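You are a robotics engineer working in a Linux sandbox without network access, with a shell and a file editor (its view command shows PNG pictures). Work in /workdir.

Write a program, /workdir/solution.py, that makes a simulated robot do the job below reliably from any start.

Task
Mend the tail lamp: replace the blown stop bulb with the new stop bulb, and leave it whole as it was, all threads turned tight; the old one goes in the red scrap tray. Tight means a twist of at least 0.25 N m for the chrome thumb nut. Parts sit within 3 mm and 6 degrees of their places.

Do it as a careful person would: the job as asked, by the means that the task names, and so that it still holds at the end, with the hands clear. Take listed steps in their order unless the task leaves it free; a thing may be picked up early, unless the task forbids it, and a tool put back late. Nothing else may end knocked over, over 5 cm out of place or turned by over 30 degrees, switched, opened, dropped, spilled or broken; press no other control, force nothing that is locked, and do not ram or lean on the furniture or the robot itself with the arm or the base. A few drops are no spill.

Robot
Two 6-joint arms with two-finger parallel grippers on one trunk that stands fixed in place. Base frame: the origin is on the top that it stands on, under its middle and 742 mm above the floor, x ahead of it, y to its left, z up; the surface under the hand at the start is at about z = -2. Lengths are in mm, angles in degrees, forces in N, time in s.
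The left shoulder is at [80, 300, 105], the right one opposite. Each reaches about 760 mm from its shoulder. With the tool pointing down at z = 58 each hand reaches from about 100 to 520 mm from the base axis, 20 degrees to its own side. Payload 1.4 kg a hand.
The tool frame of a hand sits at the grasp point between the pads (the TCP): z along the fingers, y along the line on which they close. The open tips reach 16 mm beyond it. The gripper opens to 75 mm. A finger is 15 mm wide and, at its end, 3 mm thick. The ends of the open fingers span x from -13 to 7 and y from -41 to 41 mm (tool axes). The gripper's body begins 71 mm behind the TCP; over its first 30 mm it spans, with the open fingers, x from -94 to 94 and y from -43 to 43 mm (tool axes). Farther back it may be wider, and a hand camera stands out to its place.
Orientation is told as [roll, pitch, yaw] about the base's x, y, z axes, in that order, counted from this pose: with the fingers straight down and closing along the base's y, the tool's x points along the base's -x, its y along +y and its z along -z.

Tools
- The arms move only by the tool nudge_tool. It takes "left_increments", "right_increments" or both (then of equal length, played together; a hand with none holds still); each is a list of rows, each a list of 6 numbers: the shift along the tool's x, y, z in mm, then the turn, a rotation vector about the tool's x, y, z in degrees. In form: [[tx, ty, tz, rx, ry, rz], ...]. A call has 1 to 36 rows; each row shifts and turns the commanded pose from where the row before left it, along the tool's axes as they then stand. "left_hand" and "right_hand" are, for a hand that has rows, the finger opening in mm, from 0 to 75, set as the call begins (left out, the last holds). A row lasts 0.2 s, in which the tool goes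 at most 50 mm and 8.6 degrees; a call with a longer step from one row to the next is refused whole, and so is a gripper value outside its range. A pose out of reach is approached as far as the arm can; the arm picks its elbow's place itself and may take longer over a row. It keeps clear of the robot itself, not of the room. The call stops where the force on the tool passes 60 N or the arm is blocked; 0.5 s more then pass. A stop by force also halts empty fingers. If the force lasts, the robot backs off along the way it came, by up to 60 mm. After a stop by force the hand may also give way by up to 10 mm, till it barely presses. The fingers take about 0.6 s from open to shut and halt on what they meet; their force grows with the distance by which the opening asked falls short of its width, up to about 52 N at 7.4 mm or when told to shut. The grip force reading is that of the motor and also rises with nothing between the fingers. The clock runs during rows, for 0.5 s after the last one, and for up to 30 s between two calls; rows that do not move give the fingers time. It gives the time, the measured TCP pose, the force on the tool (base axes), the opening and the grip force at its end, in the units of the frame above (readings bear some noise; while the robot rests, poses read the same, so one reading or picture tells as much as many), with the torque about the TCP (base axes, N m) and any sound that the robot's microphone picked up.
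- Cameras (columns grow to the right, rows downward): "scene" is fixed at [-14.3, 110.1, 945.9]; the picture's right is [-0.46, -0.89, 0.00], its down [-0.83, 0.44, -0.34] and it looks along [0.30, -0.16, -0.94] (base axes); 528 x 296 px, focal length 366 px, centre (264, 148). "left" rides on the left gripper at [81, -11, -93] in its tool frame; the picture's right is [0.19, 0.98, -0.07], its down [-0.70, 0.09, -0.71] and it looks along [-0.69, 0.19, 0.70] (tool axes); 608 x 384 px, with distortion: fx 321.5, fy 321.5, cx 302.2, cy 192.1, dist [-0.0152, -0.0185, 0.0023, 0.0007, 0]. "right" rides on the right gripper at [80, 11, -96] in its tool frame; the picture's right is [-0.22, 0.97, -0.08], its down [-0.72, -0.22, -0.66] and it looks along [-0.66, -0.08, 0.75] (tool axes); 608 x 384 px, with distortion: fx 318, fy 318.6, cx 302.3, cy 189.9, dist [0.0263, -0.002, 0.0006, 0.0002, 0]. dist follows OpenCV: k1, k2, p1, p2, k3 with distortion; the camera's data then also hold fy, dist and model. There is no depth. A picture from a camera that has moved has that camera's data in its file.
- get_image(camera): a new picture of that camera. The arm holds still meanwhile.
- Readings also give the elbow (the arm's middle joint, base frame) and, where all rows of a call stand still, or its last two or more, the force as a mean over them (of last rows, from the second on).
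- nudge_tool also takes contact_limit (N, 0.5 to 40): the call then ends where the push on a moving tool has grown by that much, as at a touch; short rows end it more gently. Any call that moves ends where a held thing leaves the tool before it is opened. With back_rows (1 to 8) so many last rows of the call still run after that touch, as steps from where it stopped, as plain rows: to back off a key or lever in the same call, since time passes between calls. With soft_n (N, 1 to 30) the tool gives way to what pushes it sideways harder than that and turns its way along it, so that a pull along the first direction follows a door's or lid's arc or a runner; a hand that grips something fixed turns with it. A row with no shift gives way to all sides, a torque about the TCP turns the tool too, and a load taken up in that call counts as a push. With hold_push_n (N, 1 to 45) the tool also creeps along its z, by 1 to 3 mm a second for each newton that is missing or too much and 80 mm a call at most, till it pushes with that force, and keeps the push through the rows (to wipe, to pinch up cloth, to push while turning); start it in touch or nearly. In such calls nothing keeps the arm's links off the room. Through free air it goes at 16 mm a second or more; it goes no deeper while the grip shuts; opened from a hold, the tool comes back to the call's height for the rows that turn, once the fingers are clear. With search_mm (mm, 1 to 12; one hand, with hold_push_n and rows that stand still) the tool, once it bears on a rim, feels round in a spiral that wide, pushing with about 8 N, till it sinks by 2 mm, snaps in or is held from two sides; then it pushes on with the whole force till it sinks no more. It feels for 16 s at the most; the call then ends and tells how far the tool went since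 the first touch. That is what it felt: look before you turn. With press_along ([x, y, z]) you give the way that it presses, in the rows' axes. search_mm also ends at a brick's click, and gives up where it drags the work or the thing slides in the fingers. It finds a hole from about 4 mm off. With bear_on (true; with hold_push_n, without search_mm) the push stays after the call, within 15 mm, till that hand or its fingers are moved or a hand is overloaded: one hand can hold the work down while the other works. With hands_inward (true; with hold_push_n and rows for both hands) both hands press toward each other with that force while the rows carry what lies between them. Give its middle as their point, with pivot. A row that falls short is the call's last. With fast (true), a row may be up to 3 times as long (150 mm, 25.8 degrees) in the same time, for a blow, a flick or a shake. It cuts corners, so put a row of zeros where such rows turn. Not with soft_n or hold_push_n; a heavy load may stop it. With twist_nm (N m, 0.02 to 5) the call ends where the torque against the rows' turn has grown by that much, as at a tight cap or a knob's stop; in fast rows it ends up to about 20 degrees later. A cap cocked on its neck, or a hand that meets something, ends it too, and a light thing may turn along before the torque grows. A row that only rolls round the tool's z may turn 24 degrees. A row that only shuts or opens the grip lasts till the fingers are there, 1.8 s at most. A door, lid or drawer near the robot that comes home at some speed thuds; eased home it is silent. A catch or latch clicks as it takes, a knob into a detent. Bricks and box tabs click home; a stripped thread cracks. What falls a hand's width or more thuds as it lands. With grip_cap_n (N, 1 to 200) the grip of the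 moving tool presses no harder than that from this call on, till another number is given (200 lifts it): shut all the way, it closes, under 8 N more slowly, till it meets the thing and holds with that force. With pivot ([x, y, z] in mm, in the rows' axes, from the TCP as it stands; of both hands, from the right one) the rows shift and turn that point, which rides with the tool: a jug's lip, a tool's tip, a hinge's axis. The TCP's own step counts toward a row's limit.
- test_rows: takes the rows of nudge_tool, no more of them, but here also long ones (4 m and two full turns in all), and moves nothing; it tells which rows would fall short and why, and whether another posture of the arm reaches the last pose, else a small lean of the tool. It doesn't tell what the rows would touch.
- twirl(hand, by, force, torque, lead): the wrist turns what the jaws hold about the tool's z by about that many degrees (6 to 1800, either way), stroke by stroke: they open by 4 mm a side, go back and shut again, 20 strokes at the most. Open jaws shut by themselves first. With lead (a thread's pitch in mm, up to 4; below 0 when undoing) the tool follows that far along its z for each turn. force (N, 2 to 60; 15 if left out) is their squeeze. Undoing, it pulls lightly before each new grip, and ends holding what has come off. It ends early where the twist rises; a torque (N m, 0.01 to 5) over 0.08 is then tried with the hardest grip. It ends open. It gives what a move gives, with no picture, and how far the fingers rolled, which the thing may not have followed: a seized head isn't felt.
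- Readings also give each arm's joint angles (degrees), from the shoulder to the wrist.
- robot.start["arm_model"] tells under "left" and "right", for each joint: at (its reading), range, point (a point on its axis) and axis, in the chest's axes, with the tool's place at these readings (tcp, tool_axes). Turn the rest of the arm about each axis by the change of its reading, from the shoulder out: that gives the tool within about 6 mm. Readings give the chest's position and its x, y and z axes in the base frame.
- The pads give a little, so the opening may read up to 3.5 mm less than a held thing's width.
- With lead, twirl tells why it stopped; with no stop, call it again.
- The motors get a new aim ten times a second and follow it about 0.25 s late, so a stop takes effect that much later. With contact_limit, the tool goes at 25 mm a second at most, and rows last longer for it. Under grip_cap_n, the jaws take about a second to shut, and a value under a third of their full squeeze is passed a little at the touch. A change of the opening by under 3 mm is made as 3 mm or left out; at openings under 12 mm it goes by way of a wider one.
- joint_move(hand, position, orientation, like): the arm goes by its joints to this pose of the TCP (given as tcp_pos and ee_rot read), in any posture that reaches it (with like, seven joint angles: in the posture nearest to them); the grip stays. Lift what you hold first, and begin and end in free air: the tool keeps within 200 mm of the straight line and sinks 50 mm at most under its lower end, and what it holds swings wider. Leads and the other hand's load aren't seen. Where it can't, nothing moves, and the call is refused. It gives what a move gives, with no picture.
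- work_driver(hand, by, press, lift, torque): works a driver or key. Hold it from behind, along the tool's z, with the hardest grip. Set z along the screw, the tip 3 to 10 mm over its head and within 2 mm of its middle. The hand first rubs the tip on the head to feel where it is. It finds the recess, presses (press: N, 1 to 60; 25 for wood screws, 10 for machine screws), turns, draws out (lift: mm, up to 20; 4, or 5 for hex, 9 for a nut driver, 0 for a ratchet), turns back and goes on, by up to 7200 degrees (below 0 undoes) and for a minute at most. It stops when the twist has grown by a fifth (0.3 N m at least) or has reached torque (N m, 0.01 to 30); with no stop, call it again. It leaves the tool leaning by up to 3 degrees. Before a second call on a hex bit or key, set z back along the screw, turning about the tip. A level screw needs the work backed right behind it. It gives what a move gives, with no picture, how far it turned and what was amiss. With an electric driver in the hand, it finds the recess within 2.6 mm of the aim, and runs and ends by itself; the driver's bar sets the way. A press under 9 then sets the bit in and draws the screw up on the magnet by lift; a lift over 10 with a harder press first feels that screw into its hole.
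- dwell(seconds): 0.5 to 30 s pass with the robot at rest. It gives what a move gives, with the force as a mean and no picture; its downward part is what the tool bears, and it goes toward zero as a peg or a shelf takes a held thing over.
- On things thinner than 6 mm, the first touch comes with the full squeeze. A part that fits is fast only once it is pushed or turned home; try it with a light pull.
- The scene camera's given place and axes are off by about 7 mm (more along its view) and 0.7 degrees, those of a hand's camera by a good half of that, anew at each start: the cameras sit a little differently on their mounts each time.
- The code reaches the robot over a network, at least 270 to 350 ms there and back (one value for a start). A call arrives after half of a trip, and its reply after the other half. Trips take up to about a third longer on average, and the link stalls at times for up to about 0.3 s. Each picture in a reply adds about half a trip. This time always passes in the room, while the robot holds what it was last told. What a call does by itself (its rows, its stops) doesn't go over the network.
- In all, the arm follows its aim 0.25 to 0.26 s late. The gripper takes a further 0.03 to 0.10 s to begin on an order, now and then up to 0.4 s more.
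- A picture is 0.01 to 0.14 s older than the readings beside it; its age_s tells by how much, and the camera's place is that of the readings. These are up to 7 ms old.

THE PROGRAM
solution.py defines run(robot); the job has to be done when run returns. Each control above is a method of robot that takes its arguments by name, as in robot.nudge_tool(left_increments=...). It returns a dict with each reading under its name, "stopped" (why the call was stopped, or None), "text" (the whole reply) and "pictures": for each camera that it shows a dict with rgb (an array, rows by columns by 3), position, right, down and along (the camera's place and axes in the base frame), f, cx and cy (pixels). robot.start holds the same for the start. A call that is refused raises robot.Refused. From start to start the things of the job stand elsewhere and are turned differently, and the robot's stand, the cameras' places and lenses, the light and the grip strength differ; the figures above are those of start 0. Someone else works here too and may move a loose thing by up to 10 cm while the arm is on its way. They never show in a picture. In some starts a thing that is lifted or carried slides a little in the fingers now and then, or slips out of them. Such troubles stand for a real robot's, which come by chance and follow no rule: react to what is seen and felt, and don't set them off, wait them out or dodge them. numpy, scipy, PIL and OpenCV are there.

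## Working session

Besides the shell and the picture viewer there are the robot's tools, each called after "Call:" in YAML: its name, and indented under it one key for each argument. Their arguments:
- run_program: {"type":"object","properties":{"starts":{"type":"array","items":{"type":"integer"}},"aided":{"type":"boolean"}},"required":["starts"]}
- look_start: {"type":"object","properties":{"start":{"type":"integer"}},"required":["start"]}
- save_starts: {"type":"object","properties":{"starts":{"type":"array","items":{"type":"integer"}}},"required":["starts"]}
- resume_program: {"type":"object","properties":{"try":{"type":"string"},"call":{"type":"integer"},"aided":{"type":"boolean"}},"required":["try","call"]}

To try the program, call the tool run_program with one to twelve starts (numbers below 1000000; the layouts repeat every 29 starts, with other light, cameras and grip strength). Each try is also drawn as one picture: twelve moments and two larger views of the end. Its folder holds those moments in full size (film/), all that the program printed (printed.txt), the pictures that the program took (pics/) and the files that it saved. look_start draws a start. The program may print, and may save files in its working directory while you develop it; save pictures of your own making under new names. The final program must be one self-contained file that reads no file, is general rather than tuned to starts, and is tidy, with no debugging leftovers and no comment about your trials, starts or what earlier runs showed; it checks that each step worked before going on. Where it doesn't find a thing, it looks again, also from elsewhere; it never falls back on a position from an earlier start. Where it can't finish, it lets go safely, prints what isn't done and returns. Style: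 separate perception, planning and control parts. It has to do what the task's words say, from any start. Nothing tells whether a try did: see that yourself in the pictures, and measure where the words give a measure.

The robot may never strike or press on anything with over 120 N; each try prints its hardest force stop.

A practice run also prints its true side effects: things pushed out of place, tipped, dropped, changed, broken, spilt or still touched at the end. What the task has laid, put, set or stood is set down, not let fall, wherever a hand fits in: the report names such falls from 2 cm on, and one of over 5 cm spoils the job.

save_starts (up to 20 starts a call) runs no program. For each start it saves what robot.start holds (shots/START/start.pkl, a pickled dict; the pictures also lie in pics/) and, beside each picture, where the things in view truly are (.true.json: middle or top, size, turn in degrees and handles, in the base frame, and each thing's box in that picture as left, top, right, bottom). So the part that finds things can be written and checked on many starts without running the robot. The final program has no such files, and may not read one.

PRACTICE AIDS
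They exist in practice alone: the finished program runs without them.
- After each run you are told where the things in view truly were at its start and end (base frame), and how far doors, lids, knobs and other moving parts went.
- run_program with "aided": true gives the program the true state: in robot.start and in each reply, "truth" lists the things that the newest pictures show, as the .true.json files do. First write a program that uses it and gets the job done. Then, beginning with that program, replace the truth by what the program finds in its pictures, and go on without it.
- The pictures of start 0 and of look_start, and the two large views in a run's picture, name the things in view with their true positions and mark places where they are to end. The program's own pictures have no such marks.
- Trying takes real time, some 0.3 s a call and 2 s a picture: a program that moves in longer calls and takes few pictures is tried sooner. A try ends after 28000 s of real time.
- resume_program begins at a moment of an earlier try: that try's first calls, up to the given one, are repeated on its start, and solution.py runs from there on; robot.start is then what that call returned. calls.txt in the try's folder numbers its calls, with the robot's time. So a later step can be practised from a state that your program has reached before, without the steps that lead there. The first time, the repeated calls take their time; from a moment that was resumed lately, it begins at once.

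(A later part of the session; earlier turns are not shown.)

View /workdir/runs/006_start0/film.png

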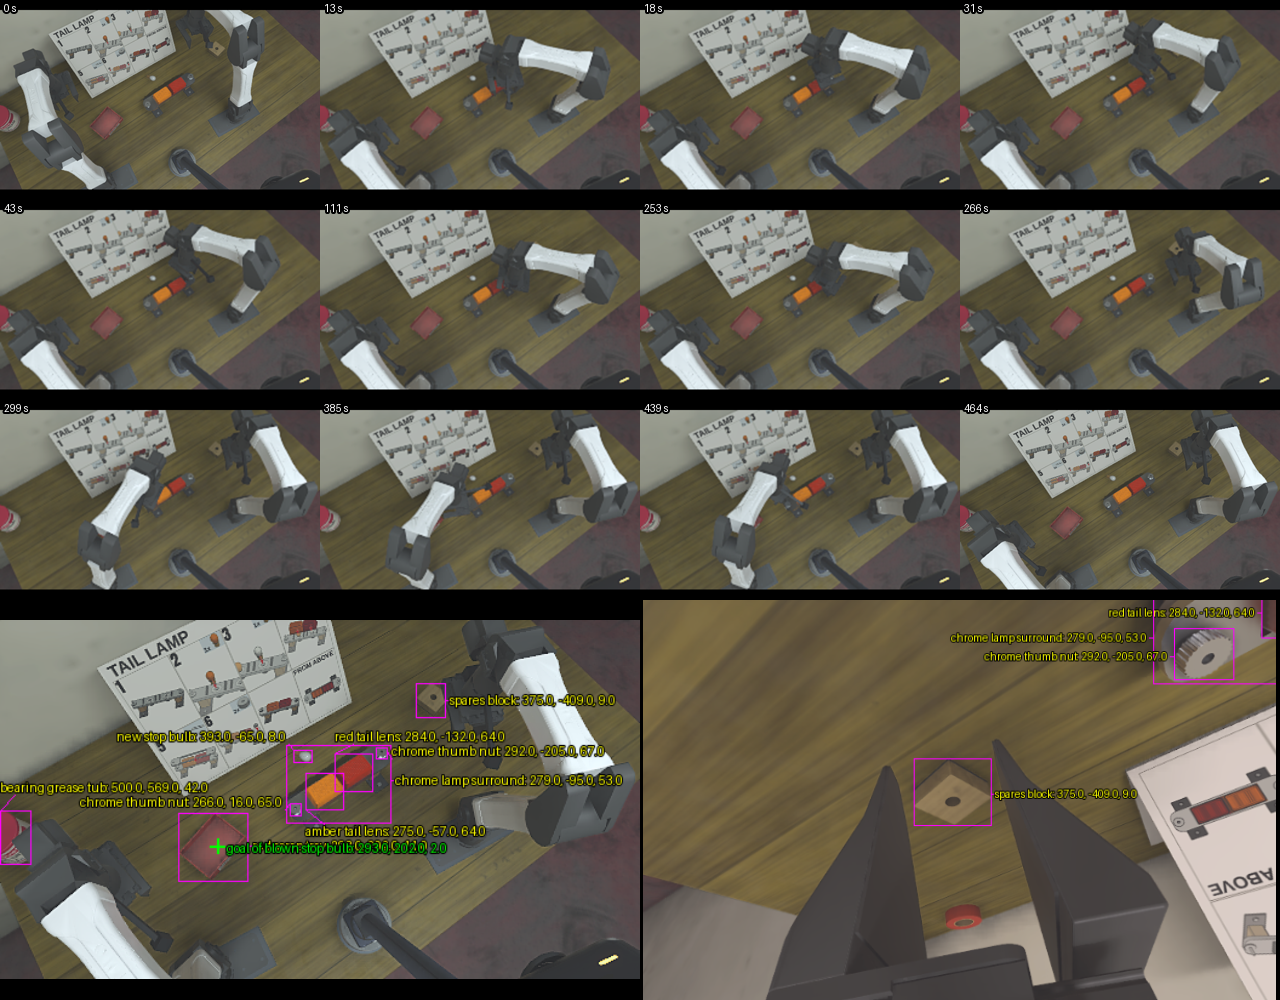

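```bash
cd /workdir && ls && ls src dev runs && cat mk.sh && wc -l src/* dev/*.py
```

```text
dev
mk.sh
pics
runs
shots
solution.py
src
start0
dev:
a1.py
a2.py
a3.py
ba.py
ba_005_start0.pkl
ba_005_start4.pkl
ba_005_start9.pkl
base.py
base2.py
e1.py
e2.py
e3.py
e4.py
f1.py
f2.py
f3.py
k1.py
kin.py
l1.py
l2.py
l3.pkl
l3.py
l4.py
lg.py
lpar.pkl
m.png
m0.png
m1.png
m2.png
mont.py
rec.py
sf.py
x.py

runs:
003_start0
004_start0
005_start0
005_start4
005_start9
006_start0

src:
10_geometry.py
20_shape.py
30_parts.py
40_calibration.py
70_control.py
cd /workdir; cat src/10* src/20* src/30* src/40* src/70* dev/rec.py dev/x.py dev/$1.py > solution.py
   77 src/10_geometry.py
  270 src/20_shape.py
   48 src/30_parts.py
  138 src/40_calibration.py
  118 src/70_control.py
    7 dev/a1.py
    6 dev/a2.py
   11 dev/a3.py
   81 dev/ba.py
   36 dev/base.py
   42 dev/base2.py
   32 dev/e1.py
   29 dev/e2.py
   25 dev/e3.py
   18 dev/e4.py
   24 dev/f1.py
   20 dev/f2.py
   25 dev/f3.py
   20 dev/k1.py
   26 dev/kin.py
   19 dev/l1.py
   31 dev/l2.py
   21 dev/l3.py
   25 dev/l4.py
   18 dev/lg.py
   14 dev/mont.py
   29 dev/rec.py
   87 dev/sf.py
   45 dev/x.py
 1342 total
```

```bash
cd /workdir && cat src/10_geometry.py src/20_shape.py src/30_parts.py
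```

```text
import itertools

import cv2
import numpy as np
from scipy.spatial import ConvexHull
from scipy.spatial.transform import Rotation


# ======================================================================
# Geometry: poses are 4 x 4 matrices, lengths in mm, angles in degrees
# ======================================================================

X, Y, Z = np.eye(3)


def pose(axes=np.eye(3), origin=(0, 0, 0)):
    result = np.eye(4)
    result[:3, :3] = axes
    result[:3, 3] = origin
    return result


def shift(x=0.0, y=0.0, z=0.0):
    return pose(origin=(x, y, z))


def cross_matrix(v):
    return np.array([[0, -v[2], v[1]], [v[2], 0, -v[0]], [-v[1], v[0], 0]])


def turn(axis, angle):
    k, a = cross_matrix(axis), np.radians(angle)
    return pose(np.eye(3) + np.sin(a) * k + (1 - np.cos(a)) * k @ k)


def inverse(p):
    return pose(p[:3, :3].T, -p[:3, :3].T @ p[:3, 3])


def apply(p, points):
    return np.asarray(points, float) @ p[:3, :3].T + p[:3, 3]


def unit(v):
    return v / np.maximum(np.linalg.norm(v, axis=-1, keepdims=True), 1e-12)


def from_step(step):
    """The pose made of a shift step[:3] and a rotation vector step[3:]."""
    spin = np.asarray(step[3:], float)
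    result = turn(unit(spin), np.linalg.norm(spin))
    result[:3, 3] = step[:3]
    return result


def step_between(a, b):
    """The shift and rotation vector, in the axes of pose a, that lead to pose b."""
    m = inverse(a) @ b
    return np.r_[m[:3, 3], Rotation.from_matrix(m[:3, :3]).as_rotvec(degrees=True)]


def heading(v):
    return np.degrees(np.arctan2(v[1], v[0]))


def wrap(angle, period=360.0):
    return (angle + period / 2) % period - period / 2


def angle_between(a, b):
    return np.degrees(np.arccos(np.clip(unit(a) @ unit(b), -1, 1)))


def flat_pose(x, y, z, yaw):
    return shift(x, y, z) @ turn(Z, yaw)


# ======================================================================
# Perception: shapes, and how they are fitted to the edges in a picture
# ======================================================================

class Shape:
    """Convex solids and drawn lines; tells which edges are seen from where.

    Each edge holds its two ends and the normals of the faces beside it.
    """

    def __init__(self, edges=np.zeros((0, 4, 3)), sharp=np.zeros(0, bool), solids=()):
        self.edges, self.sharp, self.solids = edges, sharp, list(solids)

    @classmethod
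    def solid(cls, *corners, crease=50):
        points = np.vstack(corners).astype(float)
        hull = ConvexHull(points)
        normals = hull.equations[:, :3]
        edges = np.array([[*points[np.delete(hull.simplices[i], k)], normals[i], normals[j]]
                          for i, beside in enumerate(hull.neighbors) for k, j in enumerate(beside)
                          if j > i and normals[i] @ normals[j] < 0.99999])
        sharp = (edges[:, 2] * edges[:, 3]).sum(1) < np.cos(np.radians(crease))
        return cls(edges, sharp, [np.unique(hull.equations.round(5), axis=0)])

    @classmethod
    def line(cls, points, facing=Z, closed=True):
        points = np.asarray(points, float)
        pairs = zip(points, np.roll(points, -1, axis=0)) if closed else zip(points, points[1:])
        edges = np.array([[a, b, facing, facing] for a, b in pairs])
        return cls(edges, np.ones(len(edges), bool))

    def __add__(self, other):
        return Shape(np.vstack([self.edges, other.edges]), np.r_[self.sharp, other.sharp],
                     self.solids + other.solids)

    def blank(self):
        """The same bulk, hiding what is behind it, without edges of its own."""
        return Shape(solids=self.solids)

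    def at(self, place):
        edges = self.edges @ place[:3, :3].T
        edges[:, :2] += place[:3, 3]
        return Shape(edges, self.sharp, [planes @ inverse(place) for planes in self.solids])

    def sized(self, factor):
        return Shape(self.edges * [[factor], [factor], [1], [1]], self.sharp,
                     [planes * [1, 1, 1, factor] for planes in self.solids])

    def hides(self, points, eye, slack=0.15):
        hidden = np.zeros(len(points), bool)
        for planes in self.solids:
            start = points @ planes[:, :3].T + planes[:, 3] + slack
            slope = planes[:, :3] @ eye + planes[:, 3] + slack - start
            crossing = -start / np.where(np.abs(slope) < 1e-9, 1e-9, slope)
            enter = np.where(slope <= -1e-9, crossing, 0).max(1).clip(0, None)
            leave = np.where(slope > -1e-9, crossing, 1).min(1).clip(None, 1)
            hidden |= enter < leave
        return hidden

    def contour(self, eye):
        """The ends of the edges that show as outline or crease, hidden or not."""
        front = ((eye - self.edges[:, :1]) * self.edges[:, 2:]).sum(2) > 0
        return self.edges[(front[:, 0] != front[:, 1]) | (front.all(1) & self.sharp), :2]

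    def outline(self, eye, spacing=0.011):
        """Visible points on the contour, about spacing radians apart, and their tangents."""
        ends = self.contour(eye)
        rays = unit(ends - eye)
        spans = np.linalg.norm(rays[:, 0] - rays[:, 1], axis=1)
        marks = np.arange(spacing / 2, spans.sum(), spacing)
        total = np.cumsum(spans)
        index = np.minimum(np.searchsorted(total, marks), len(spans) - 1)
        along = ends[index, 1] - ends[index, 0]
        points = ends[index, 1] - along * ((total[index] - marks) / spans[index])[:, None]
        seen = ~self.hides(points, eye)
        return points[seen], unit(along[seen])


class Picture:
    """One camera picture: its optics, its colours and its edges."""

    DIRECTIONS = 12

    def __init__(self, data):
        self.rgb = np.ascontiguousarray(data["rgb"]).astype(np.float32)
        self.size = np.array(self.rgb.shape[1::-1])
        self.focal = np.array([data["f"], data.get("fy", data["f"])], float)
        self.centre = np.array([data["cx"], data["cy"]], float) - 0.5
        self.dist = np.array(data.get("dist", np.zeros(5)), float)
        u, _, vt = np.linalg.svd(np.array([data["right"], data["down"], data["along"]]).T)
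        self.stated = pose(u @ vt, data["position"])
        self.tone = cv2.GaussianBlur(np.log(self.rgb + 30), (0, 0), 0.7)
        self.slopes = [cv2.Scharr(self.tone, -1, *order, scale=1 / 32) for order in ((1, 0), (0, 1))]
        self.grain = float(min(np.median(np.linalg.norm(s, axis=2)) for s in self.slopes))
        self._nearness = None

    def project(self, points):
        """Pixels of points given in the camera's axes."""
        flat = (points[..., :2] / np.maximum(points[..., 2:], 1)).clip(-1.6, 1.6)
        x, y = flat[..., 0], flat[..., 1]
        k1, k2, p1, p2, k3 = self.dist
        r2 = np.minimum(x * x + y * y, 2.6)
        gain = 1 + r2 * (k1 + r2 * (k2 + r2 * k3))
        bent = np.stack([x * gain + 2 * p1 * x * y + p2 * (r2 + 2 * x * x),
                         y * gain + 2 * p2 * x * y + p1 * (r2 + 2 * y * y)], -1)
        return bent * self.focal + self.centre

    def rays(self, pixels):
        """Unit rays, in the camera's axes, through pixels."""
        bent = (np.asarray(pixels, float).reshape(-1, 1, 2) - self.centre) / self.focal
        flat = cv2.undistortPoints(bent, np.eye(3), self.dist)[:, 0]
        return unit(np.c_[flat, np.ones(len(flat))])

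    def shows(self, points, border=3):
        pixels = self.project(points)
        return ((pixels > border) & (pixels < self.size - 1 - border)).all(-1) & (points[..., 2] > 15)

    @staticmethod
    def sample(image, pixels):
        grid = np.atleast_3d(pixels.T).T if pixels.ndim < 3 else pixels
        values = cv2.remap(image, np.ascontiguousarray(grid, np.float32), None, cv2.INTER_LINEAR,
                           borderMode=cv2.BORDER_REPLICATE)
        return values.reshape(pixels.shape[:-1] + image.shape[2:])

    def clarity(self, strength):
        """From 0 for an edge lost in the grain to 1 for a plain one."""
        excess = np.maximum(strength - 1.3 * self.grain, 0)
        return excess / (excess + self.grain + 0.006)

    def nearness(self):
        """For a wide and a narrow reach and each direction: how near a clear edge is."""
        if self._nearness is None:
            wide, narrow = [], []
            dx, dy = np.meshgrid(np.arange(-4, 5), np.arange(-4, 5))
            for a in np.arange(self.DIRECTIONS) * np.pi / self.DIRECTIONS:
                c, s = float(np.cos(a)), float(np.sin(a))
                kernel = np.exp(-(dx * c + dy * s) ** 2 / 0.5 - (dy * c - dx * s) ** 2 / 7).astype(np.float32)
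                gx, gy = (cv2.filter2D(slope, -1, kernel / kernel.sum()) for slope in self.slopes)
                across = np.sqrt(np.square(gx * c + gy * s) @ np.ones(3, np.float32))
                along = np.sqrt(np.square(gy * c - gx * s) @ np.ones(3, np.float32))
                beside = [cv2.warpAffine(across, np.float32([[1, 0, k * c], [0, 1, k * s]]), tuple(self.size))
                          for k in (-1, 1)]
                near = self.clarity(across) * ((across >= np.maximum(*beside)) & (across > 2.2 * along))
                narrow.append(cv2.GaussianBlur(cv2.dilate(near, np.ones((3, 3))), (0, 0), 0.9))
                for _ in range(6):
                    near = np.maximum(near, 0.8 * cv2.dilate(near, np.ones((3, 3))))
                wide.append(near)
            self._nearness = np.array([wide, narrow], np.float16)
        return self._nearness

    def edges_across(self, pixels, normals, reach):
        """Offset along each normal to the likeliest edge within reach, and its clarity."""
        steps = np.arange(-reach - 0.5, reach + 0.75, 0.5)
        tangents = normals @ [[0, 1], [-1, 0]]
        line = pixels[:, None] + steps[:, None] * normals[:, None]
        gx, gy = (sum(self.sample(slope, line + k * tangents[:, None]) for k in (-1.4, 0, 1.4)) / 3
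                  for slope in self.slopes)
        across, along = (np.linalg.norm(gx * v[:, 0, None, None] + gy * v[:, 1, None, None], axis=2)
                         for v in (normals, tangents))
        across = cv2.GaussianBlur(across, (3, 1), 0)
        before, here, after = across[:, :-2], across[:, 1:-1], across[:, 2:]
        clarity = self.clarity(here) * ((here > before) & (here >= after) & (here > 1.5 * along[:, 1:-1]))
        offsets = steps[1:-1] + (0.25 * (after - before) / np.maximum(2 * here - before - after, 1e-9)).clip(-1, 1)
        best = np.arange(len(pixels)), (clarity * np.exp(-(offsets / reach) ** 2)).argmax(1)
        return offsets[best], clarity[best]


class Trace:
    """A shape's visible outline in a picture, and how it moves with the shape's pose."""

    def __init__(self, picture, shape, place, screen):
        points, tangents = shape.outline(inverse(place)[:3, 3])
        seen = apply(place, points)
        keep = picture.shows(seen) & ~screen.hides(seen, np.zeros(3))
        self.points, tangents, seen = points[keep], tangents[keep], seen[keep]
        self.pixels = picture.project(seen)
        by_axis = np.stack([picture.project(seen + 0.01 * axis) - self.pixels for axis in place[:3, :3].T], 2) * 100
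        self.normals = unit(np.einsum("nij,nj->ni", by_axis, tangents)) @ [[0, 1], [-1, 0]]
        self.motion = np.concatenate([by_axis, np.radians(np.cross(self.points[:, None], by_axis))], 2)


class Fit:
    """The pose of a shape in the camera's axes that lays its outline on the picture's edges.

    The pose is guess @ from_step(spread @ u), where u has unit variance beforehand.
    screen is what else, in the camera's axes, may hide the shape.
    """

    EDGE_SIGMA = 0.8

    def __init__(self, picture, shape, guess, spread, screen=Shape(), tries=4):
        self.picture, self.shape, self.guess, self.spread, self.screen = picture, shape, guess, spread, screen
        self.place, self.merit, self.match, self.count, self.strain = guess, -np.inf, 0.0, 0, 0.0
        self.information = np.zeros((6, 6))
        for seed in self._seeds(tries):
            self._refine(seed)

    def _seeds(self, tries):
        """Rough poses from a random search that narrows round by round."""
        trace = Trace(self.picture, self.shape, self.guess, self.screen)
        count = len(trace.pixels)
        if count < 8:
            return []
        seeds = [np.zeros(self.spread.shape[1])]
        some = slice(None, None, 1 + count // 220)
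        pixels, motion = trace.pixels[some], trace.motion[some] @ self.spread
        metric = np.einsum("nij,nik->jk", motion, motion) / len(pixels)
        if np.trace(metric) < 1.5 ** 2 or not tries:
            return seeds
        angles = np.arctan2(trace.normals[some, 1], trace.normals[some, 0])
        direction = np.round(angles * Picture.DIRECTIONS / np.pi).astype(int) % Picture.DIRECTIONS
        rng = np.random.default_rng(0)
        best = np.array(seeds)
        for level, reach, keep in ((0, 1e3, 60), (0, 4, 40), (0, 2.5, 30), (1, 1.5, 16), (1, 0.8, tries)):
            scatter = np.linalg.cholesky(np.linalg.inv(metric / reach ** 2 + np.eye(len(metric)) / 1.5))
            trials = np.vstack([best, np.repeat(best, 4000 // len(best), axis=0)])
            trials[len(best):] += rng.normal(size=trials[len(best):].shape) @ scatter.T
            moved = pixels + (trials @ motion.reshape(-1, len(metric)).T).reshape(len(trials), -1, 2)
            moved = (moved + 0.5).astype(int).clip(0, self.picture.size - 1)
            scores = self.picture.nearness()[level][direction, moved[..., 1], moved[..., 0]].mean(1, dtype=float)
            scores -= 0.003 * (trials ** 2).sum(1)
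            best = []
            while len(best) < keep and scores.max() > -np.inf:
                best.append(trials[scores.argmax()])
                apart = trials - best[-1]
                scores[((apart @ metric) * apart).sum(1) < 2.0 ** 2] = -np.inf
            best = np.array(best)
        return seeds + list(best)

    def _refine(self, u):
        for reach in (3.5, 3, 2.5, 2, 2, 1.5, 1.5, 1.5):
            trace = Trace(self.picture, self.shape, self.guess @ from_step(self.spread @ u), self.screen)
            if len(trace.pixels) < 8:
                return
            offsets, clarity = self.picture.edges_across(trace.pixels, trace.normals, reach)
            weights = clarity ** 2 / (1 + (offsets / (0.4 * reach)) ** 2) / self.EDGE_SIGMA ** 2
            rows = np.einsum("ni,nij->nj", trace.normals, trace.motion)
            information = rows.T @ (rows * weights[:, None])
            u = u + np.linalg.solve(self.spread.T @ information @ self.spread + np.eye(len(u)),
                                    self.spread.T @ rows.T @ (weights * offsets) - u)
        support = clarity * np.exp(-(offsets / 1.2) ** 2)
        merit = support.sum() / (len(support) + 10) - 0.002 * u @ u
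        if merit > self.merit:
            self.place, self.information = self.guess @ from_step(self.spread @ u), information
            self.merit, self.match, self.count = merit, support.mean(), len(support)
            self.strain = np.linalg.norm(u)


def ring(radius, z=0.0, x=0.0, y=0.0, corners=24, phase=0.0):
    a = np.radians(phase) + np.arange(corners) * 2 * np.pi / corners
    return np.c_[x + radius * np.cos(a), y + radius * np.sin(a), np.full(corners, z)]


def oblong(half_x, half_y, z=0.0, radius=0.0):
    """A level rectangle round the z axis, its corners rounded with that radius."""
    arc = np.radians(np.linspace(0, 90, 6 if radius else 1))
    return np.array([[sx * (half_x - radius) + radius * np.cos(a + k * np.pi / 2),
                      sy * (half_y - radius) + radius * np.sin(a + k * np.pi / 2), z]
                     for k, (sx, sy) in enumerate([(1, 1), (-1, 1), (-1, -1), (1, -1)]) for a in arc])


def block(half_x, half_y, low, high, radius=0.0):
    return Shape.solid(oblong(half_x, half_y, low, radius), oblong(half_x, half_y, high, radius))


def lathed(*profile, **options):
    """A convex solid of revolution through the (radius, z) pairs."""
    return Shape.solid(*(ring(radius, z) for radius, z in profile), **options)


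FINGER_OUTLINE = np.array([[7.21, 16.33, -35], [7.09, 7.21, -12.97], [6.97, 2.41, 13.84], [6.97, -0.32, 13.84],
                           [-3.77, -0.32, 13.93], [-16.63, -0.26, 0], [-34.83, 1.0, -20], [-50.22, 2.05, -37]])


def finger_outline(opening):
    """The edges of both fingers that a hand camera sees, in the tool's axes."""
    one = FINGER_OUTLINE + [0, opening / 2, 0]
    return Shape.line(one, X, closed=False) + Shape.line(one * [1, -1, 1], X, closed=False)


def hand_bulk(opening, pad=0.9):
    """The fingers and the gripper's body as a screen, in the tool's axes."""
    def section(z, back, thick):
        return [[x, y + opening / 2, z] for x in (back - pad, 7.2 + pad) for y in (-0.3 - pad, thick + pad)]
    sections = [section(14 + pad, -4, 2.4), section(-13, -29, 7.2), section(-56, -76, 26), section(-72, -94, 26)]
    bulk = Shape.solid(oblong(56, 70, -62) - 38 * X, oblong(56, 70, -75) - 38 * X)
    for side in (1, -1):
        for a, b in zip(sections, sections[1:]):
            bulk += Shape.solid(np.array(a + b) * [1, side, 1])
    return bulk.blank()


class Design:
    """The lamp's parts. The make is always the same; its size varies by a common factor.

    The lamp's frame lies on the bench under its middle, x toward the red lens. A loose part's
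    frame lies in its underside, but a bulb's in the middle of its glass, z away from its cap.
    """

    STUD_X, LENS_X = 115.0, 39.65
    PLATE_TOP, SURROUND_SEAT, SURROUND_TOP, STUD_TOP, LENS_TOP = 49.7, 52.7, 61.7, 72.0, 87.15
    NUT_RADIUS, NUT_HEIGHT = 12.4, 14.9
    GLASS_RADIUS, BULB_REACH = 11.9, 31.0

    def __init__(self):
        self.nut = lathed((12.4, 0), (12.1, 14.9)) + Shape.line(ring(3.04, 14.9)) + Shape.line(ring(3.04), -Z)
        self.surround = block(130, 28.85, 0, 9, 20) + Shape.line(oblong(77.45, 23.4, 9))
        self.lens = Shape.solid(oblong(37.3, 23.1, 0, 7.1), oblong(36, 21.9, 32.7, 7.1),
                                oblong(32.9, 19, 37.45, 5.1), crease=70)
        self.bulb = lathed(*[(11.9*np.cos(a), 11.9*np.sin(a)) for a in np.radians(np.arange(-45,90,15))])+lathed((7.5,-31),(7.5,-10))
        self.body = block(129, 28, 42, 49.7, 20).blank()
        for end in (1, -1):
            foot = Shape.line(oblong(19.9, 54.75, 3.2)) + block(13, 21, 0, 45).blank()
            foot += Shape.line(ring(5, 7.5, y=41.7)) + Shape.line(ring(5, 7.5, y=-41.7))
            self.body += foot.at(shift(end * 89.3))
        self.body += self.lens.at(shift(-self.LENS_X, 0, self.PLATE_TOP))
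```

```bash
cd /workdir && cat src/40_calibration.py src/70_control.py dev/rec.py dev/x.py dev/e4.py
```

```text
# ======================================================================
# Perception: where the hands truly are
# ======================================================================

SIDES = ("right", "left")
FINGERS_DOWN = pose(np.diag([-1.0, 1.0, -1.0]))


class Linkage:
    """One arm's kinematics, with the errors between its motors and its fingertips."""

    LINKS = np.array([264.04, 252.2, 74.0])
    ELBOW_BEND = 13.77
    SHOULDER_OUT = 20.0
    TCP = np.array([44.0, 0.0, 166.3])
    LOW = np.array([-148.0, -88, 2, -88, 2, -118])
    HIGH = np.array([173.0, 118, 175, 88, 178, 118])
    # Likely size of the errors: joint zeros, sag of three joints, the foot's place, the tool's place.
    SPREAD = np.array([1.5, 1.8, 1.8, 2.2, 1.8, 3.2, 0.1, 0.25, 0.6,
                       2, 2, 2, 0.3, 0.3, 0.01, 0.8, 0.5, 0.8, 0.2, 0.2, 0.2])

    def __init__(self, side, errors=np.zeros(len(SPREAD))):
        self.side, self.errors = side, errors
        self.sense = 1 if side == "right" else -1
        self.foot = shift(60, -300 * self.sense, 105) @ from_step(errors[9:15])
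        self.tool = FINGERS_DOWN @ shift(*self.TCP) @ from_step(errors[15:])

    def leans(self, q):
        return np.radians(np.cumsum(q[1:4]) - [0, self.ELBOW_BEND, 0])

    def deviation(self, q):
        loads = np.cumsum((np.sin(self.leans(q)) * [9, 6, 1.2] - [0, 6, 0])[::-1])[::-1]
        return self.errors[:6] + np.r_[0, self.errors[6:9] * loads, 0, 0]

    def tool_pose(self, q):
        q = q + self.deviation(q)
        leans = self.leans(q)
        wrist = shift(self.SHOULDER_OUT + self.LINKS @ np.sin(leans), 0, self.LINKS @ np.cos(leans))
        return (self.foot @ turn(Z, self.sense * q[0]) @ wrist @ turn(Y, q[1:4].sum() - 180)
                @ turn(X, self.sense * (90 - q[4])) @ turn(Z, -self.sense * q[5]) @ self.tool)

    def joints_for(self, tool):
        """The joint readings at that pose; they leave the joints' range if it is out of reach."""
        wrist = inverse(self.foot) @ tool @ inverse(self.tool)
        swing = heading(wrist[:3, 3])
        m = turn(Z, -swing) @ wrist
        lean = np.pi + np.arctan2(m[0, 2], m[2, 2])
        upper, fore, last = self.LINKS
        out, up = m[0, 3] - self.SHOULDER_OUT - last * np.sin(lean), m[2, 3] - last * np.cos(lean)
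        bend = np.arccos(np.clip((out ** 2 + up ** 2 - upper ** 2 - fore ** 2) / (2 * upper * fore), -1, 1))
        shoulder = np.degrees(np.arctan2(out, up) - np.arctan2(fore * np.sin(bend), upper + fore * np.cos(bend)))
        elbow = np.degrees(bend) + self.ELBOW_BEND if bend > 0.25 else -90.0
        true = np.array([self.sense * swing, shoulder, elbow, np.degrees(lean) - shoulder - elbow,
                         90 + self.sense * np.degrees(np.arcsin(np.clip(m[1, 2], -1, 1))),
                         -self.sense * np.degrees(np.arctan2(m[1, 0], m[1, 1]))])
        return true - self.deviation(true - self.deviation(true))

    def leeway(self, q):
        """How far the joints are from the ends of their ranges."""
        return min((q - self.LOW).min(), (self.HIGH - q).min())


class Sighting:
    """The lamp as one hand camera saw it at given joint readings."""

    PLAY = np.array([0.7, 0.7, 0.5, 0.2, 0.2, 0.2])

    def __init__(self, side, q, in_tool, information, size):
        self.side, self.q, self.in_tool, self.size = side, q, in_tool, size
        back = inverse(in_tool)
        carry = np.kron(np.eye(2), back[:3, :3])
        carry[:3, 3:] = np.radians(cross_matrix(back[:3, 3]) @ back[:3, :3])
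        information = carry.T @ information @ carry
        self.weight = np.linalg.solve(np.eye(6) + information * self.PLAY ** 2, information)
        self.linear = None


class Calibration:
    """Both arms' errors with the lamp's place and size, from all sightings of the lamp."""

    def __init__(self, mounts, lamp, size):
        self.mounts, self.sightings = mounts, []
        self.mean = np.r_[np.zeros(2 * len(Linkage.SPREAD)), lamp[:3, 3], heading(lamp[:3, 0]), size]
        self.spread = np.r_[Linkage.SPREAD, Linkage.SPREAD, 15, 15, 4, 4, 0.05]
        self.state, self.covariance = np.zeros(len(self.mean)), np.eye(len(self.mean))
        self.linkages, self.lamp, self.size = self._unpack(self.state)

    def _unpack(self, state):
        values = self.mean + self.spread * state
        linkages = {side: Linkage(side, errors) for side, errors in zip(SIDES, values[:-5].reshape(2, -1))}
        return linkages, flat_pose(*values[-5:-1]), values[-1]

    def _lamp_in_camera(self, model, side, q, size):
        """Where a lamp of that size would be to look as the model has it."""
        linkages, lamp, true_size = model
        place = inverse(linkages[side].tool_pose(q) @ self.mounts[side]) @ lamp
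        place[:3, 3] *= size / true_size
        return place

    def _miss(self, model, sighting):
        """The step from the tool's pose by the model to its pose by the sighting."""
        expected = self.mounts[sighting.side] @ self._lamp_in_camera(model, sighting.side, sighting.q, sighting.size)
        return step_between(inverse(expected), inverse(sighting.in_tool))

    def _neighbours(self):
        return [self._unpack(self.state + 1e-3 * axis) for axis in np.eye(len(self.state))]

    def expect(self, side, q):
        """The lamp's likely pose in a hand camera's axes and the spread of that pose."""
        place, *others = (self._lamp_in_camera(model, side, q, self.size)
                          for model in [self._unpack(self.state)] + self._neighbours())
        slopes = np.array([step_between(place, other) for other in others]).T * 1e3
        doubt = 1.5 * slopes @ self.covariance @ slopes.T + np.diag([1.5] * 3 + [0.5] * 3) ** 2
        return place, np.linalg.cholesky(doubt)

    def add(self, side, q, fit):
        """Takes a fit of the lamp in; returns the tool's present play, as a step in its axes."""
        new = Sighting(side, q, self.mounts[side] @ fit.place, fit.information, self.size)
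        self.sightings.append(new)
        for turn_number in range(4):
            model, neighbours = self._unpack(self.state), None
            normal, pull = np.eye(len(self.state)), -self.state
            for sighting in self.sightings:
                if sighting.linear is None or np.abs(sighting.linear[0] - self.state).max() > 0.4:
                    neighbours = neighbours or self._neighbours()
                    miss = self._miss(model, sighting)
                    slopes = np.array([self._miss(other, sighting) - miss for other in neighbours]).T * 1e3
                    sighting.linear = self.state, miss, slopes
                state, miss, slopes = sighting.linear
                miss = miss + slopes @ (self.state - state)
                weight = sighting.weight / (1 + miss @ sighting.weight @ miss / 20 if turn_number else 1)
                normal, pull = normal + slopes.T @ weight @ slopes, pull - slopes.T @ weight @ miss
            self.covariance = np.linalg.inv(normal)
            self.state = self.state + self.covariance @ pull
        model = self.linkages, self.lamp, self.size = self._unpack(self.state)
        return Sighting.PLAY ** 2 * (new.weight @ self._miss(model, new))


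# ======================================================================
# Control: the arms
# ======================================================================

class Trouble(Exception):
    """A step did not work."""


class Link:
    """The calls to the robot, and its latest readings."""

    def __init__(self, robot):
        self.robot, self.readings = robot, dict(robot.start)

    def call(self, name, **arguments):
        try:
            reply = getattr(self.robot, name)(**arguments)
        except self.robot.Refused as refusal:
            raise Trouble(f"{name} was refused: {refusal}") from None
        self.readings.update(reply)
        return reply

    def picture(self, camera):
        return Picture(self.call("get_image", camera=camera)["pictures"][camera])


class Arm:
    """Moves one hand to true poses, through its calibrated linkage."""

    STILL = [0.0] * 6
    DEAD_BAND = np.array([0.25, 0.45, 0.4, 0.33, 0.38, 0.45])

    def __init__(self, link, side):
        self.link, self.side = link, side
        self.nominal = self.linkage = Linkage(side)
        self.play = np.zeros(6)
        self.aim = self.joints
        self.load = None

    def reading(self, name):
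        return np.array(self.link.readings[f"{self.side}_{name}"], float)

    @property
    def read_pose(self):
        axes = Rotation.from_euler("xyz", self.reading("ee_rot"), degrees=True).as_matrix()
        return pose(axes, self.reading("tcp_pos")) @ FINGERS_DOWN

    @property
    def joints(self):
        return self.nominal.joints_for(self.read_pose)

    @property
    def pose(self):
        return self.linkage.tool_pose(self.joints) @ from_step(self.play)

    @property
    def opening(self):
        return float(self.reading("gripper_width"))

    def joints_for(self, tool):
        return self.linkage.joints_for(tool @ inverse(from_step(self.play)))

    def nudge(self, rows, opening=None, **options):
        options[f"{self.side}_increments"] = [[round(float(v), 4) for v in row] for row in rows]
        if opening is not None:
            options[f"{self.side}_hand"] = float(np.clip(opening, 0, 75))
        reply = self.link.call("nudge_tool", **options)
        self.aim = self.joints + np.clip(self.aim - self.joints, -self.DEAD_BAND, self.DEAD_BAND)
        return reply

    def follow(self, path, stride=30.0, rest=0, **options):
        """Runs through the joint readings in path, at most stride mm a row."""
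        rows = []
        for goal in path:
            for count in itertools.count(1):
                poses = [self.nominal.tool_pose(q) for q in np.linspace(self.aim, goal, count + 1)]
                steps = np.array([step_between(a, b) for a, b in zip(poses, poses[1:])])
                if (np.linalg.norm(steps.reshape(-1, 2, 3), axis=2) <= [stride, min(8.0, stride)]).all():
                    break
            rows += list(steps)
            self.aim = goal
        rows += [self.STILL] * rest
        for first in range(0, len(rows), 36):
            self.aim = path[-1]
            reply = self.nudge(rows[first:first + 36], **options)
            if reply["stopped"]:
                break
        return reply

    def line(self, goal, stride=10.0, **options):
        """Moves the tool straight to a pose."""
        start = self.pose
        step = step_between(start, goal)
        count = 1 + int(np.linalg.norm(step[:3]) / 12)
        path = [self.joints_for(start @ from_step(step * k / count)) for k in range(count + 1)]
        lead = self.DEAD_BAND * np.clip((path[-1] - path[0]) / self.DEAD_BAND, -1, 1)
        return self.follow([q + lead for q in path[1:]], stride, **options)

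    def settle(self, goal, within=0.4, turn_within=0.3, tries=6):
        """Works the joints through their friction until the tool rests at the pose."""
        target = self.joints_for(goal)
        for _ in range(tries):
            miss = step_between(self.pose, goal)
            if np.linalg.norm(miss[:3]) < within and np.linalg.norm(miss[3:]) < turn_within:
                break
            error, lead = target - self.joints, self.aim - self.joints
            way = np.sign(error)
            wanted = target + way * np.maximum(way * lead, 0.7 * self.DEAD_BAND)
            self.follow([np.where(np.abs(error) > [0.03, 0.06, 0.06, 0.08, 0.08, 0.1], wanted, self.aim)], 10.0, rest=1)

    def set_fingers(self, opening, **options):
        return self.nudge([self.STILL], opening, **options)

    def grip(self, force):
        self.nudge([self.STILL] * 4, 0.0, grip_cap_n=float(force))
        return self.opening


import pickle as _pk, time as _time
_STD=('tcp_pos','ee_rot','_force','mean force','_torque','gripper_width','joint angles','elbow','chest','time_s','joints allow','taken')
def say(*a):
    with open('trace.txt','a') as f, np.printoptions(precision=2,suppress=True,linewidth=200): print(*a,file=f)
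def dump(name,kw,d):
    with open('log.pkl','ab') as f: _pk.dump((name,kw,d),f)
def note(**kw): dump('note',kw,{'pictures':{}})
class Rec:
    def __init__(s,robot):
        s._r=robot; s.start=robot.start; s.Refused=robot.Refused; s._add('start',{},robot.start); s.n=0; s.truth=robot.start.get('truth')
    def _add(s,name,kw,rep):
        d={k:v for k,v in rep.items() if k!='pictures'}
        d['pictures']={c:{**{k:v for k,v in p.items() if k!='rgb'},'png':cv2.imencode('.png',np.ascontiguousarray(p['rgb'][...,::-1]))[1].tobytes()} for c,p in rep.get('pictures',{}).items()}
        dump(name,kw,d)
    def __getattr__(s,name):
        if name.startswith('_'): raise AttributeError(name)
        def call(**kw):
            rep=getattr(s._r,name)(**kw); s.n+=1; rep['n']=s.n; s._add(name,kw,rep); s.truth=rep.get('truth') or s.truth
            side=kw.get('hand') or ('left' if 'left_increments' in kw else 'right')
            ex=' / '.join(l for l in rep['text'].split('\n') if not any(k in l.split(':')[0] for k in _STD))
            a=' '.join(f"{k}={len(v) if 'incre' in k else np.round(v,2) if not isinstance(v,(str,bool)) else v}" for k,v in kw.items()).replace('_increments','')
            if 'time_s' in rep: say(f"  #{s.n} {name[:5]} {a} t={rep['time_s']}",*[np.array(rep[side+'_'+k]) for k in ('tcp_pos','ee_rot','force')],'w',rep[side+'_gripper_width'],rep[side+'_finger_force'],('>> '+ex) if ex else '')
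            else: say(f"  #{s.n} {name[:5]} {a}",ex)
            return rep
        return call
    def things(s):
        T={}
        for t in s.truth or []: T.setdefault(t['name'],[]).append(t)
        return T
class Ex:
    def __init__(s,robot,state=None):
        s.rec=Rec(robot); s.link=Link(s.rec); s.arms={k:Arm(s.link,k) for k in SIDES}; s.D=D=Design()
        s.fitted={'nut1':D.nut.at(shift(115,0,62.4)),'nut-1':D.nut.at(shift(-115,0,62.4)),'sur':D.surround.at(shift(0,0,52.7)),'lens':D.lens.at(shift(39.65,0,49.7))}
        if state:
            d=_pk.load(open(state,'rb')); s.cal=Calibration.__new__(Calibration); s.cal.__dict__=d['cal']; s.cal.linkages=s.cal._unpack(s.cal.state)[0]
            L=[]
            for x in s.cal.sightings: o=Sighting.__new__(Sighting); o.__dict__=x; L.append(o)
            s.cal.sightings=L; s.fitted={k:s.fitted[k] for k in d['fitted']}; s.mounts=s.cal.mounts; s.mem=d['mem']
            for k,a in s.arms.items(): a.linkage=s.cal.linkages[k]
            return
        s.mounts={}; s.mem={}
        for k,a in s.arms.items():
            pic=Picture(robot.start['pictures'][k]); cam=inverse(a.read_pose)@pic.stated
            S=np.eye(6); S[:3,3:]=np.radians(cross_matrix(cam[:3,3])); S[:3,:3]=cam[:3,:3]
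            s.mounts[k]=inverse(Fit(pic,finger_outline(a.opening),inverse(cam),S@np.diag([2.4,2.4,5,.25,.25,.25])).place)
        t=s.rec.things()['chrome lamp surround'][0]
        s.cal=Calibration(s.mounts,flat_pose(*t['centre'][:2],-5,t['yaw']),1.0); say('truth',t)
    def save(s,name):
        c=dict(s.cal.__dict__); c['sightings']=[x.__dict__ for x in c['sightings']]; c.pop('linkages')
        _pk.dump(dict(cal=c,fitted=list(s.fitted),mem=s.mem),open(name+'.pkl','wb')); say('SAVED',name,'call',s.rec.n)
    def look(s,a):
        pic=s.link.picture(a.side); sh=sum(s.fitted.values(),s.D.body).sized(s.cal.size); g,sp=s.cal.expect(a.side,a.joints)
        f=Fit(pic,sh,g,sp,hand_bulk(a.opening).at(inverse(s.mounts[a.side])))
        if f.match>0.4 and f.count>60:
            a.play=s.cal.add(a.side,a.joints,f)
            for k,b in s.arms.items(): b.linkage=s.cal.linkages[k]
        else: a.play=np.zeros(6)
        say('look',s.rec.n,a.side,round(f.match,2),f.count,'play',a.play,'lamp',s.cal.lamp[:3,3],round(heading(s.cal.lamp[:3,0]),2),round(s.cal.size*260,1))
        note(after=s.rec.n,tool=a.pose,lamp=s.cal.lamp,size=s.cal.size,M=s.mounts[a.side],fitted=list(s.fitted))
        return pic
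    def at(s,x,y,z,yaw=0,dz=0): k=s.cal.size; return s.cal.lamp@flat_pose(x*k,y*k,z*k+dz,yaw)@FINGERS_DOWN
    def radial(s,a,T,off=0): return flat_pose(*T[:3,3],heading(T[:3,3]-a.linkage.foot[:3,3])+off)@FINGERS_DOWN
    def go(s,a,T,**kw):
        a.play=np.zeros(6); q=a.joints_for(T)
        if a.linkage.leeway(q)<0.5: say('LIMIT',q); q=np.clip(q,Linkage.LOW+1,Linkage.HIGH-1)
        a.follow([q],rest=1,**kw)
    def park(s,a): a.follow([np.array([-15,-20,113,80,90,0.])])
    def tell(s,*names):
        for n,L in s.rec.things().items():
            if any(k in n for k in names):
                for t in L: say('   T',n,t.get('centre'),t['yaw'],t.get('tilt'),t.get('foot_top_z'))
    def exact(s,a,T):
        a.line(T,rest=1); s.look(a); a.settle(T); say('settled',step_between(a.pose,T))
up=lambda T,h: shift(0,0,h)@T
def run(robot):
    e=Ex(robot); R,L=e.arms['right'],e.arms['left']
    e.park(R); e.park(L)
    for a,end,spot in ((R,1,(220,-330)),(L,-1,(190,110))):
        for x,off,back in ((0,0,110),(60*end,-50,70),(40*end,50,70),(115*end,0,40)):
            T=e.radial(a,e.at(x,0,140),off)@shift(back); e.go(a,T); e.look(a)
        G=e.radial(a,e.at(115*end,0,61.7,dz=16+4))
        a.set_fingers(42); e.exact(a,up(G,22)); e.exact(a,G); e.tell('nut')
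        e.save(f'nut{end}')
        for i in range(3):
            r=e.link.call('twirl',hand=a.side,by=-1800,force=30,lead=-1.5,torque=1.0); a.aim=a.joints
            e.look(a); e.tell('nut'); say('rel',step_between(G,a.pose))
            if a.opening<26: break
        del e.fitted[f'nut{end}']
        a.line(up(a.pose,25),5); e.look(a); e.tell('nut')
        P=e.radial(a,shift(*spot,e.cal.lamp[2,3]+20)); e.go(a,up(P,90)); a.line(up(P,8)); e.look(a); a.line(up(P,-12),2,contact_limit=4); say('touch',a.pose[2,3]-e.cal.lamp[2,3])
        a.set_fingers(42); a.line(up(P,30)); e.look(a); e.tell('nut'); a.line(up(P,110),30); e.park(a)
    e.save('nutsoff')
```

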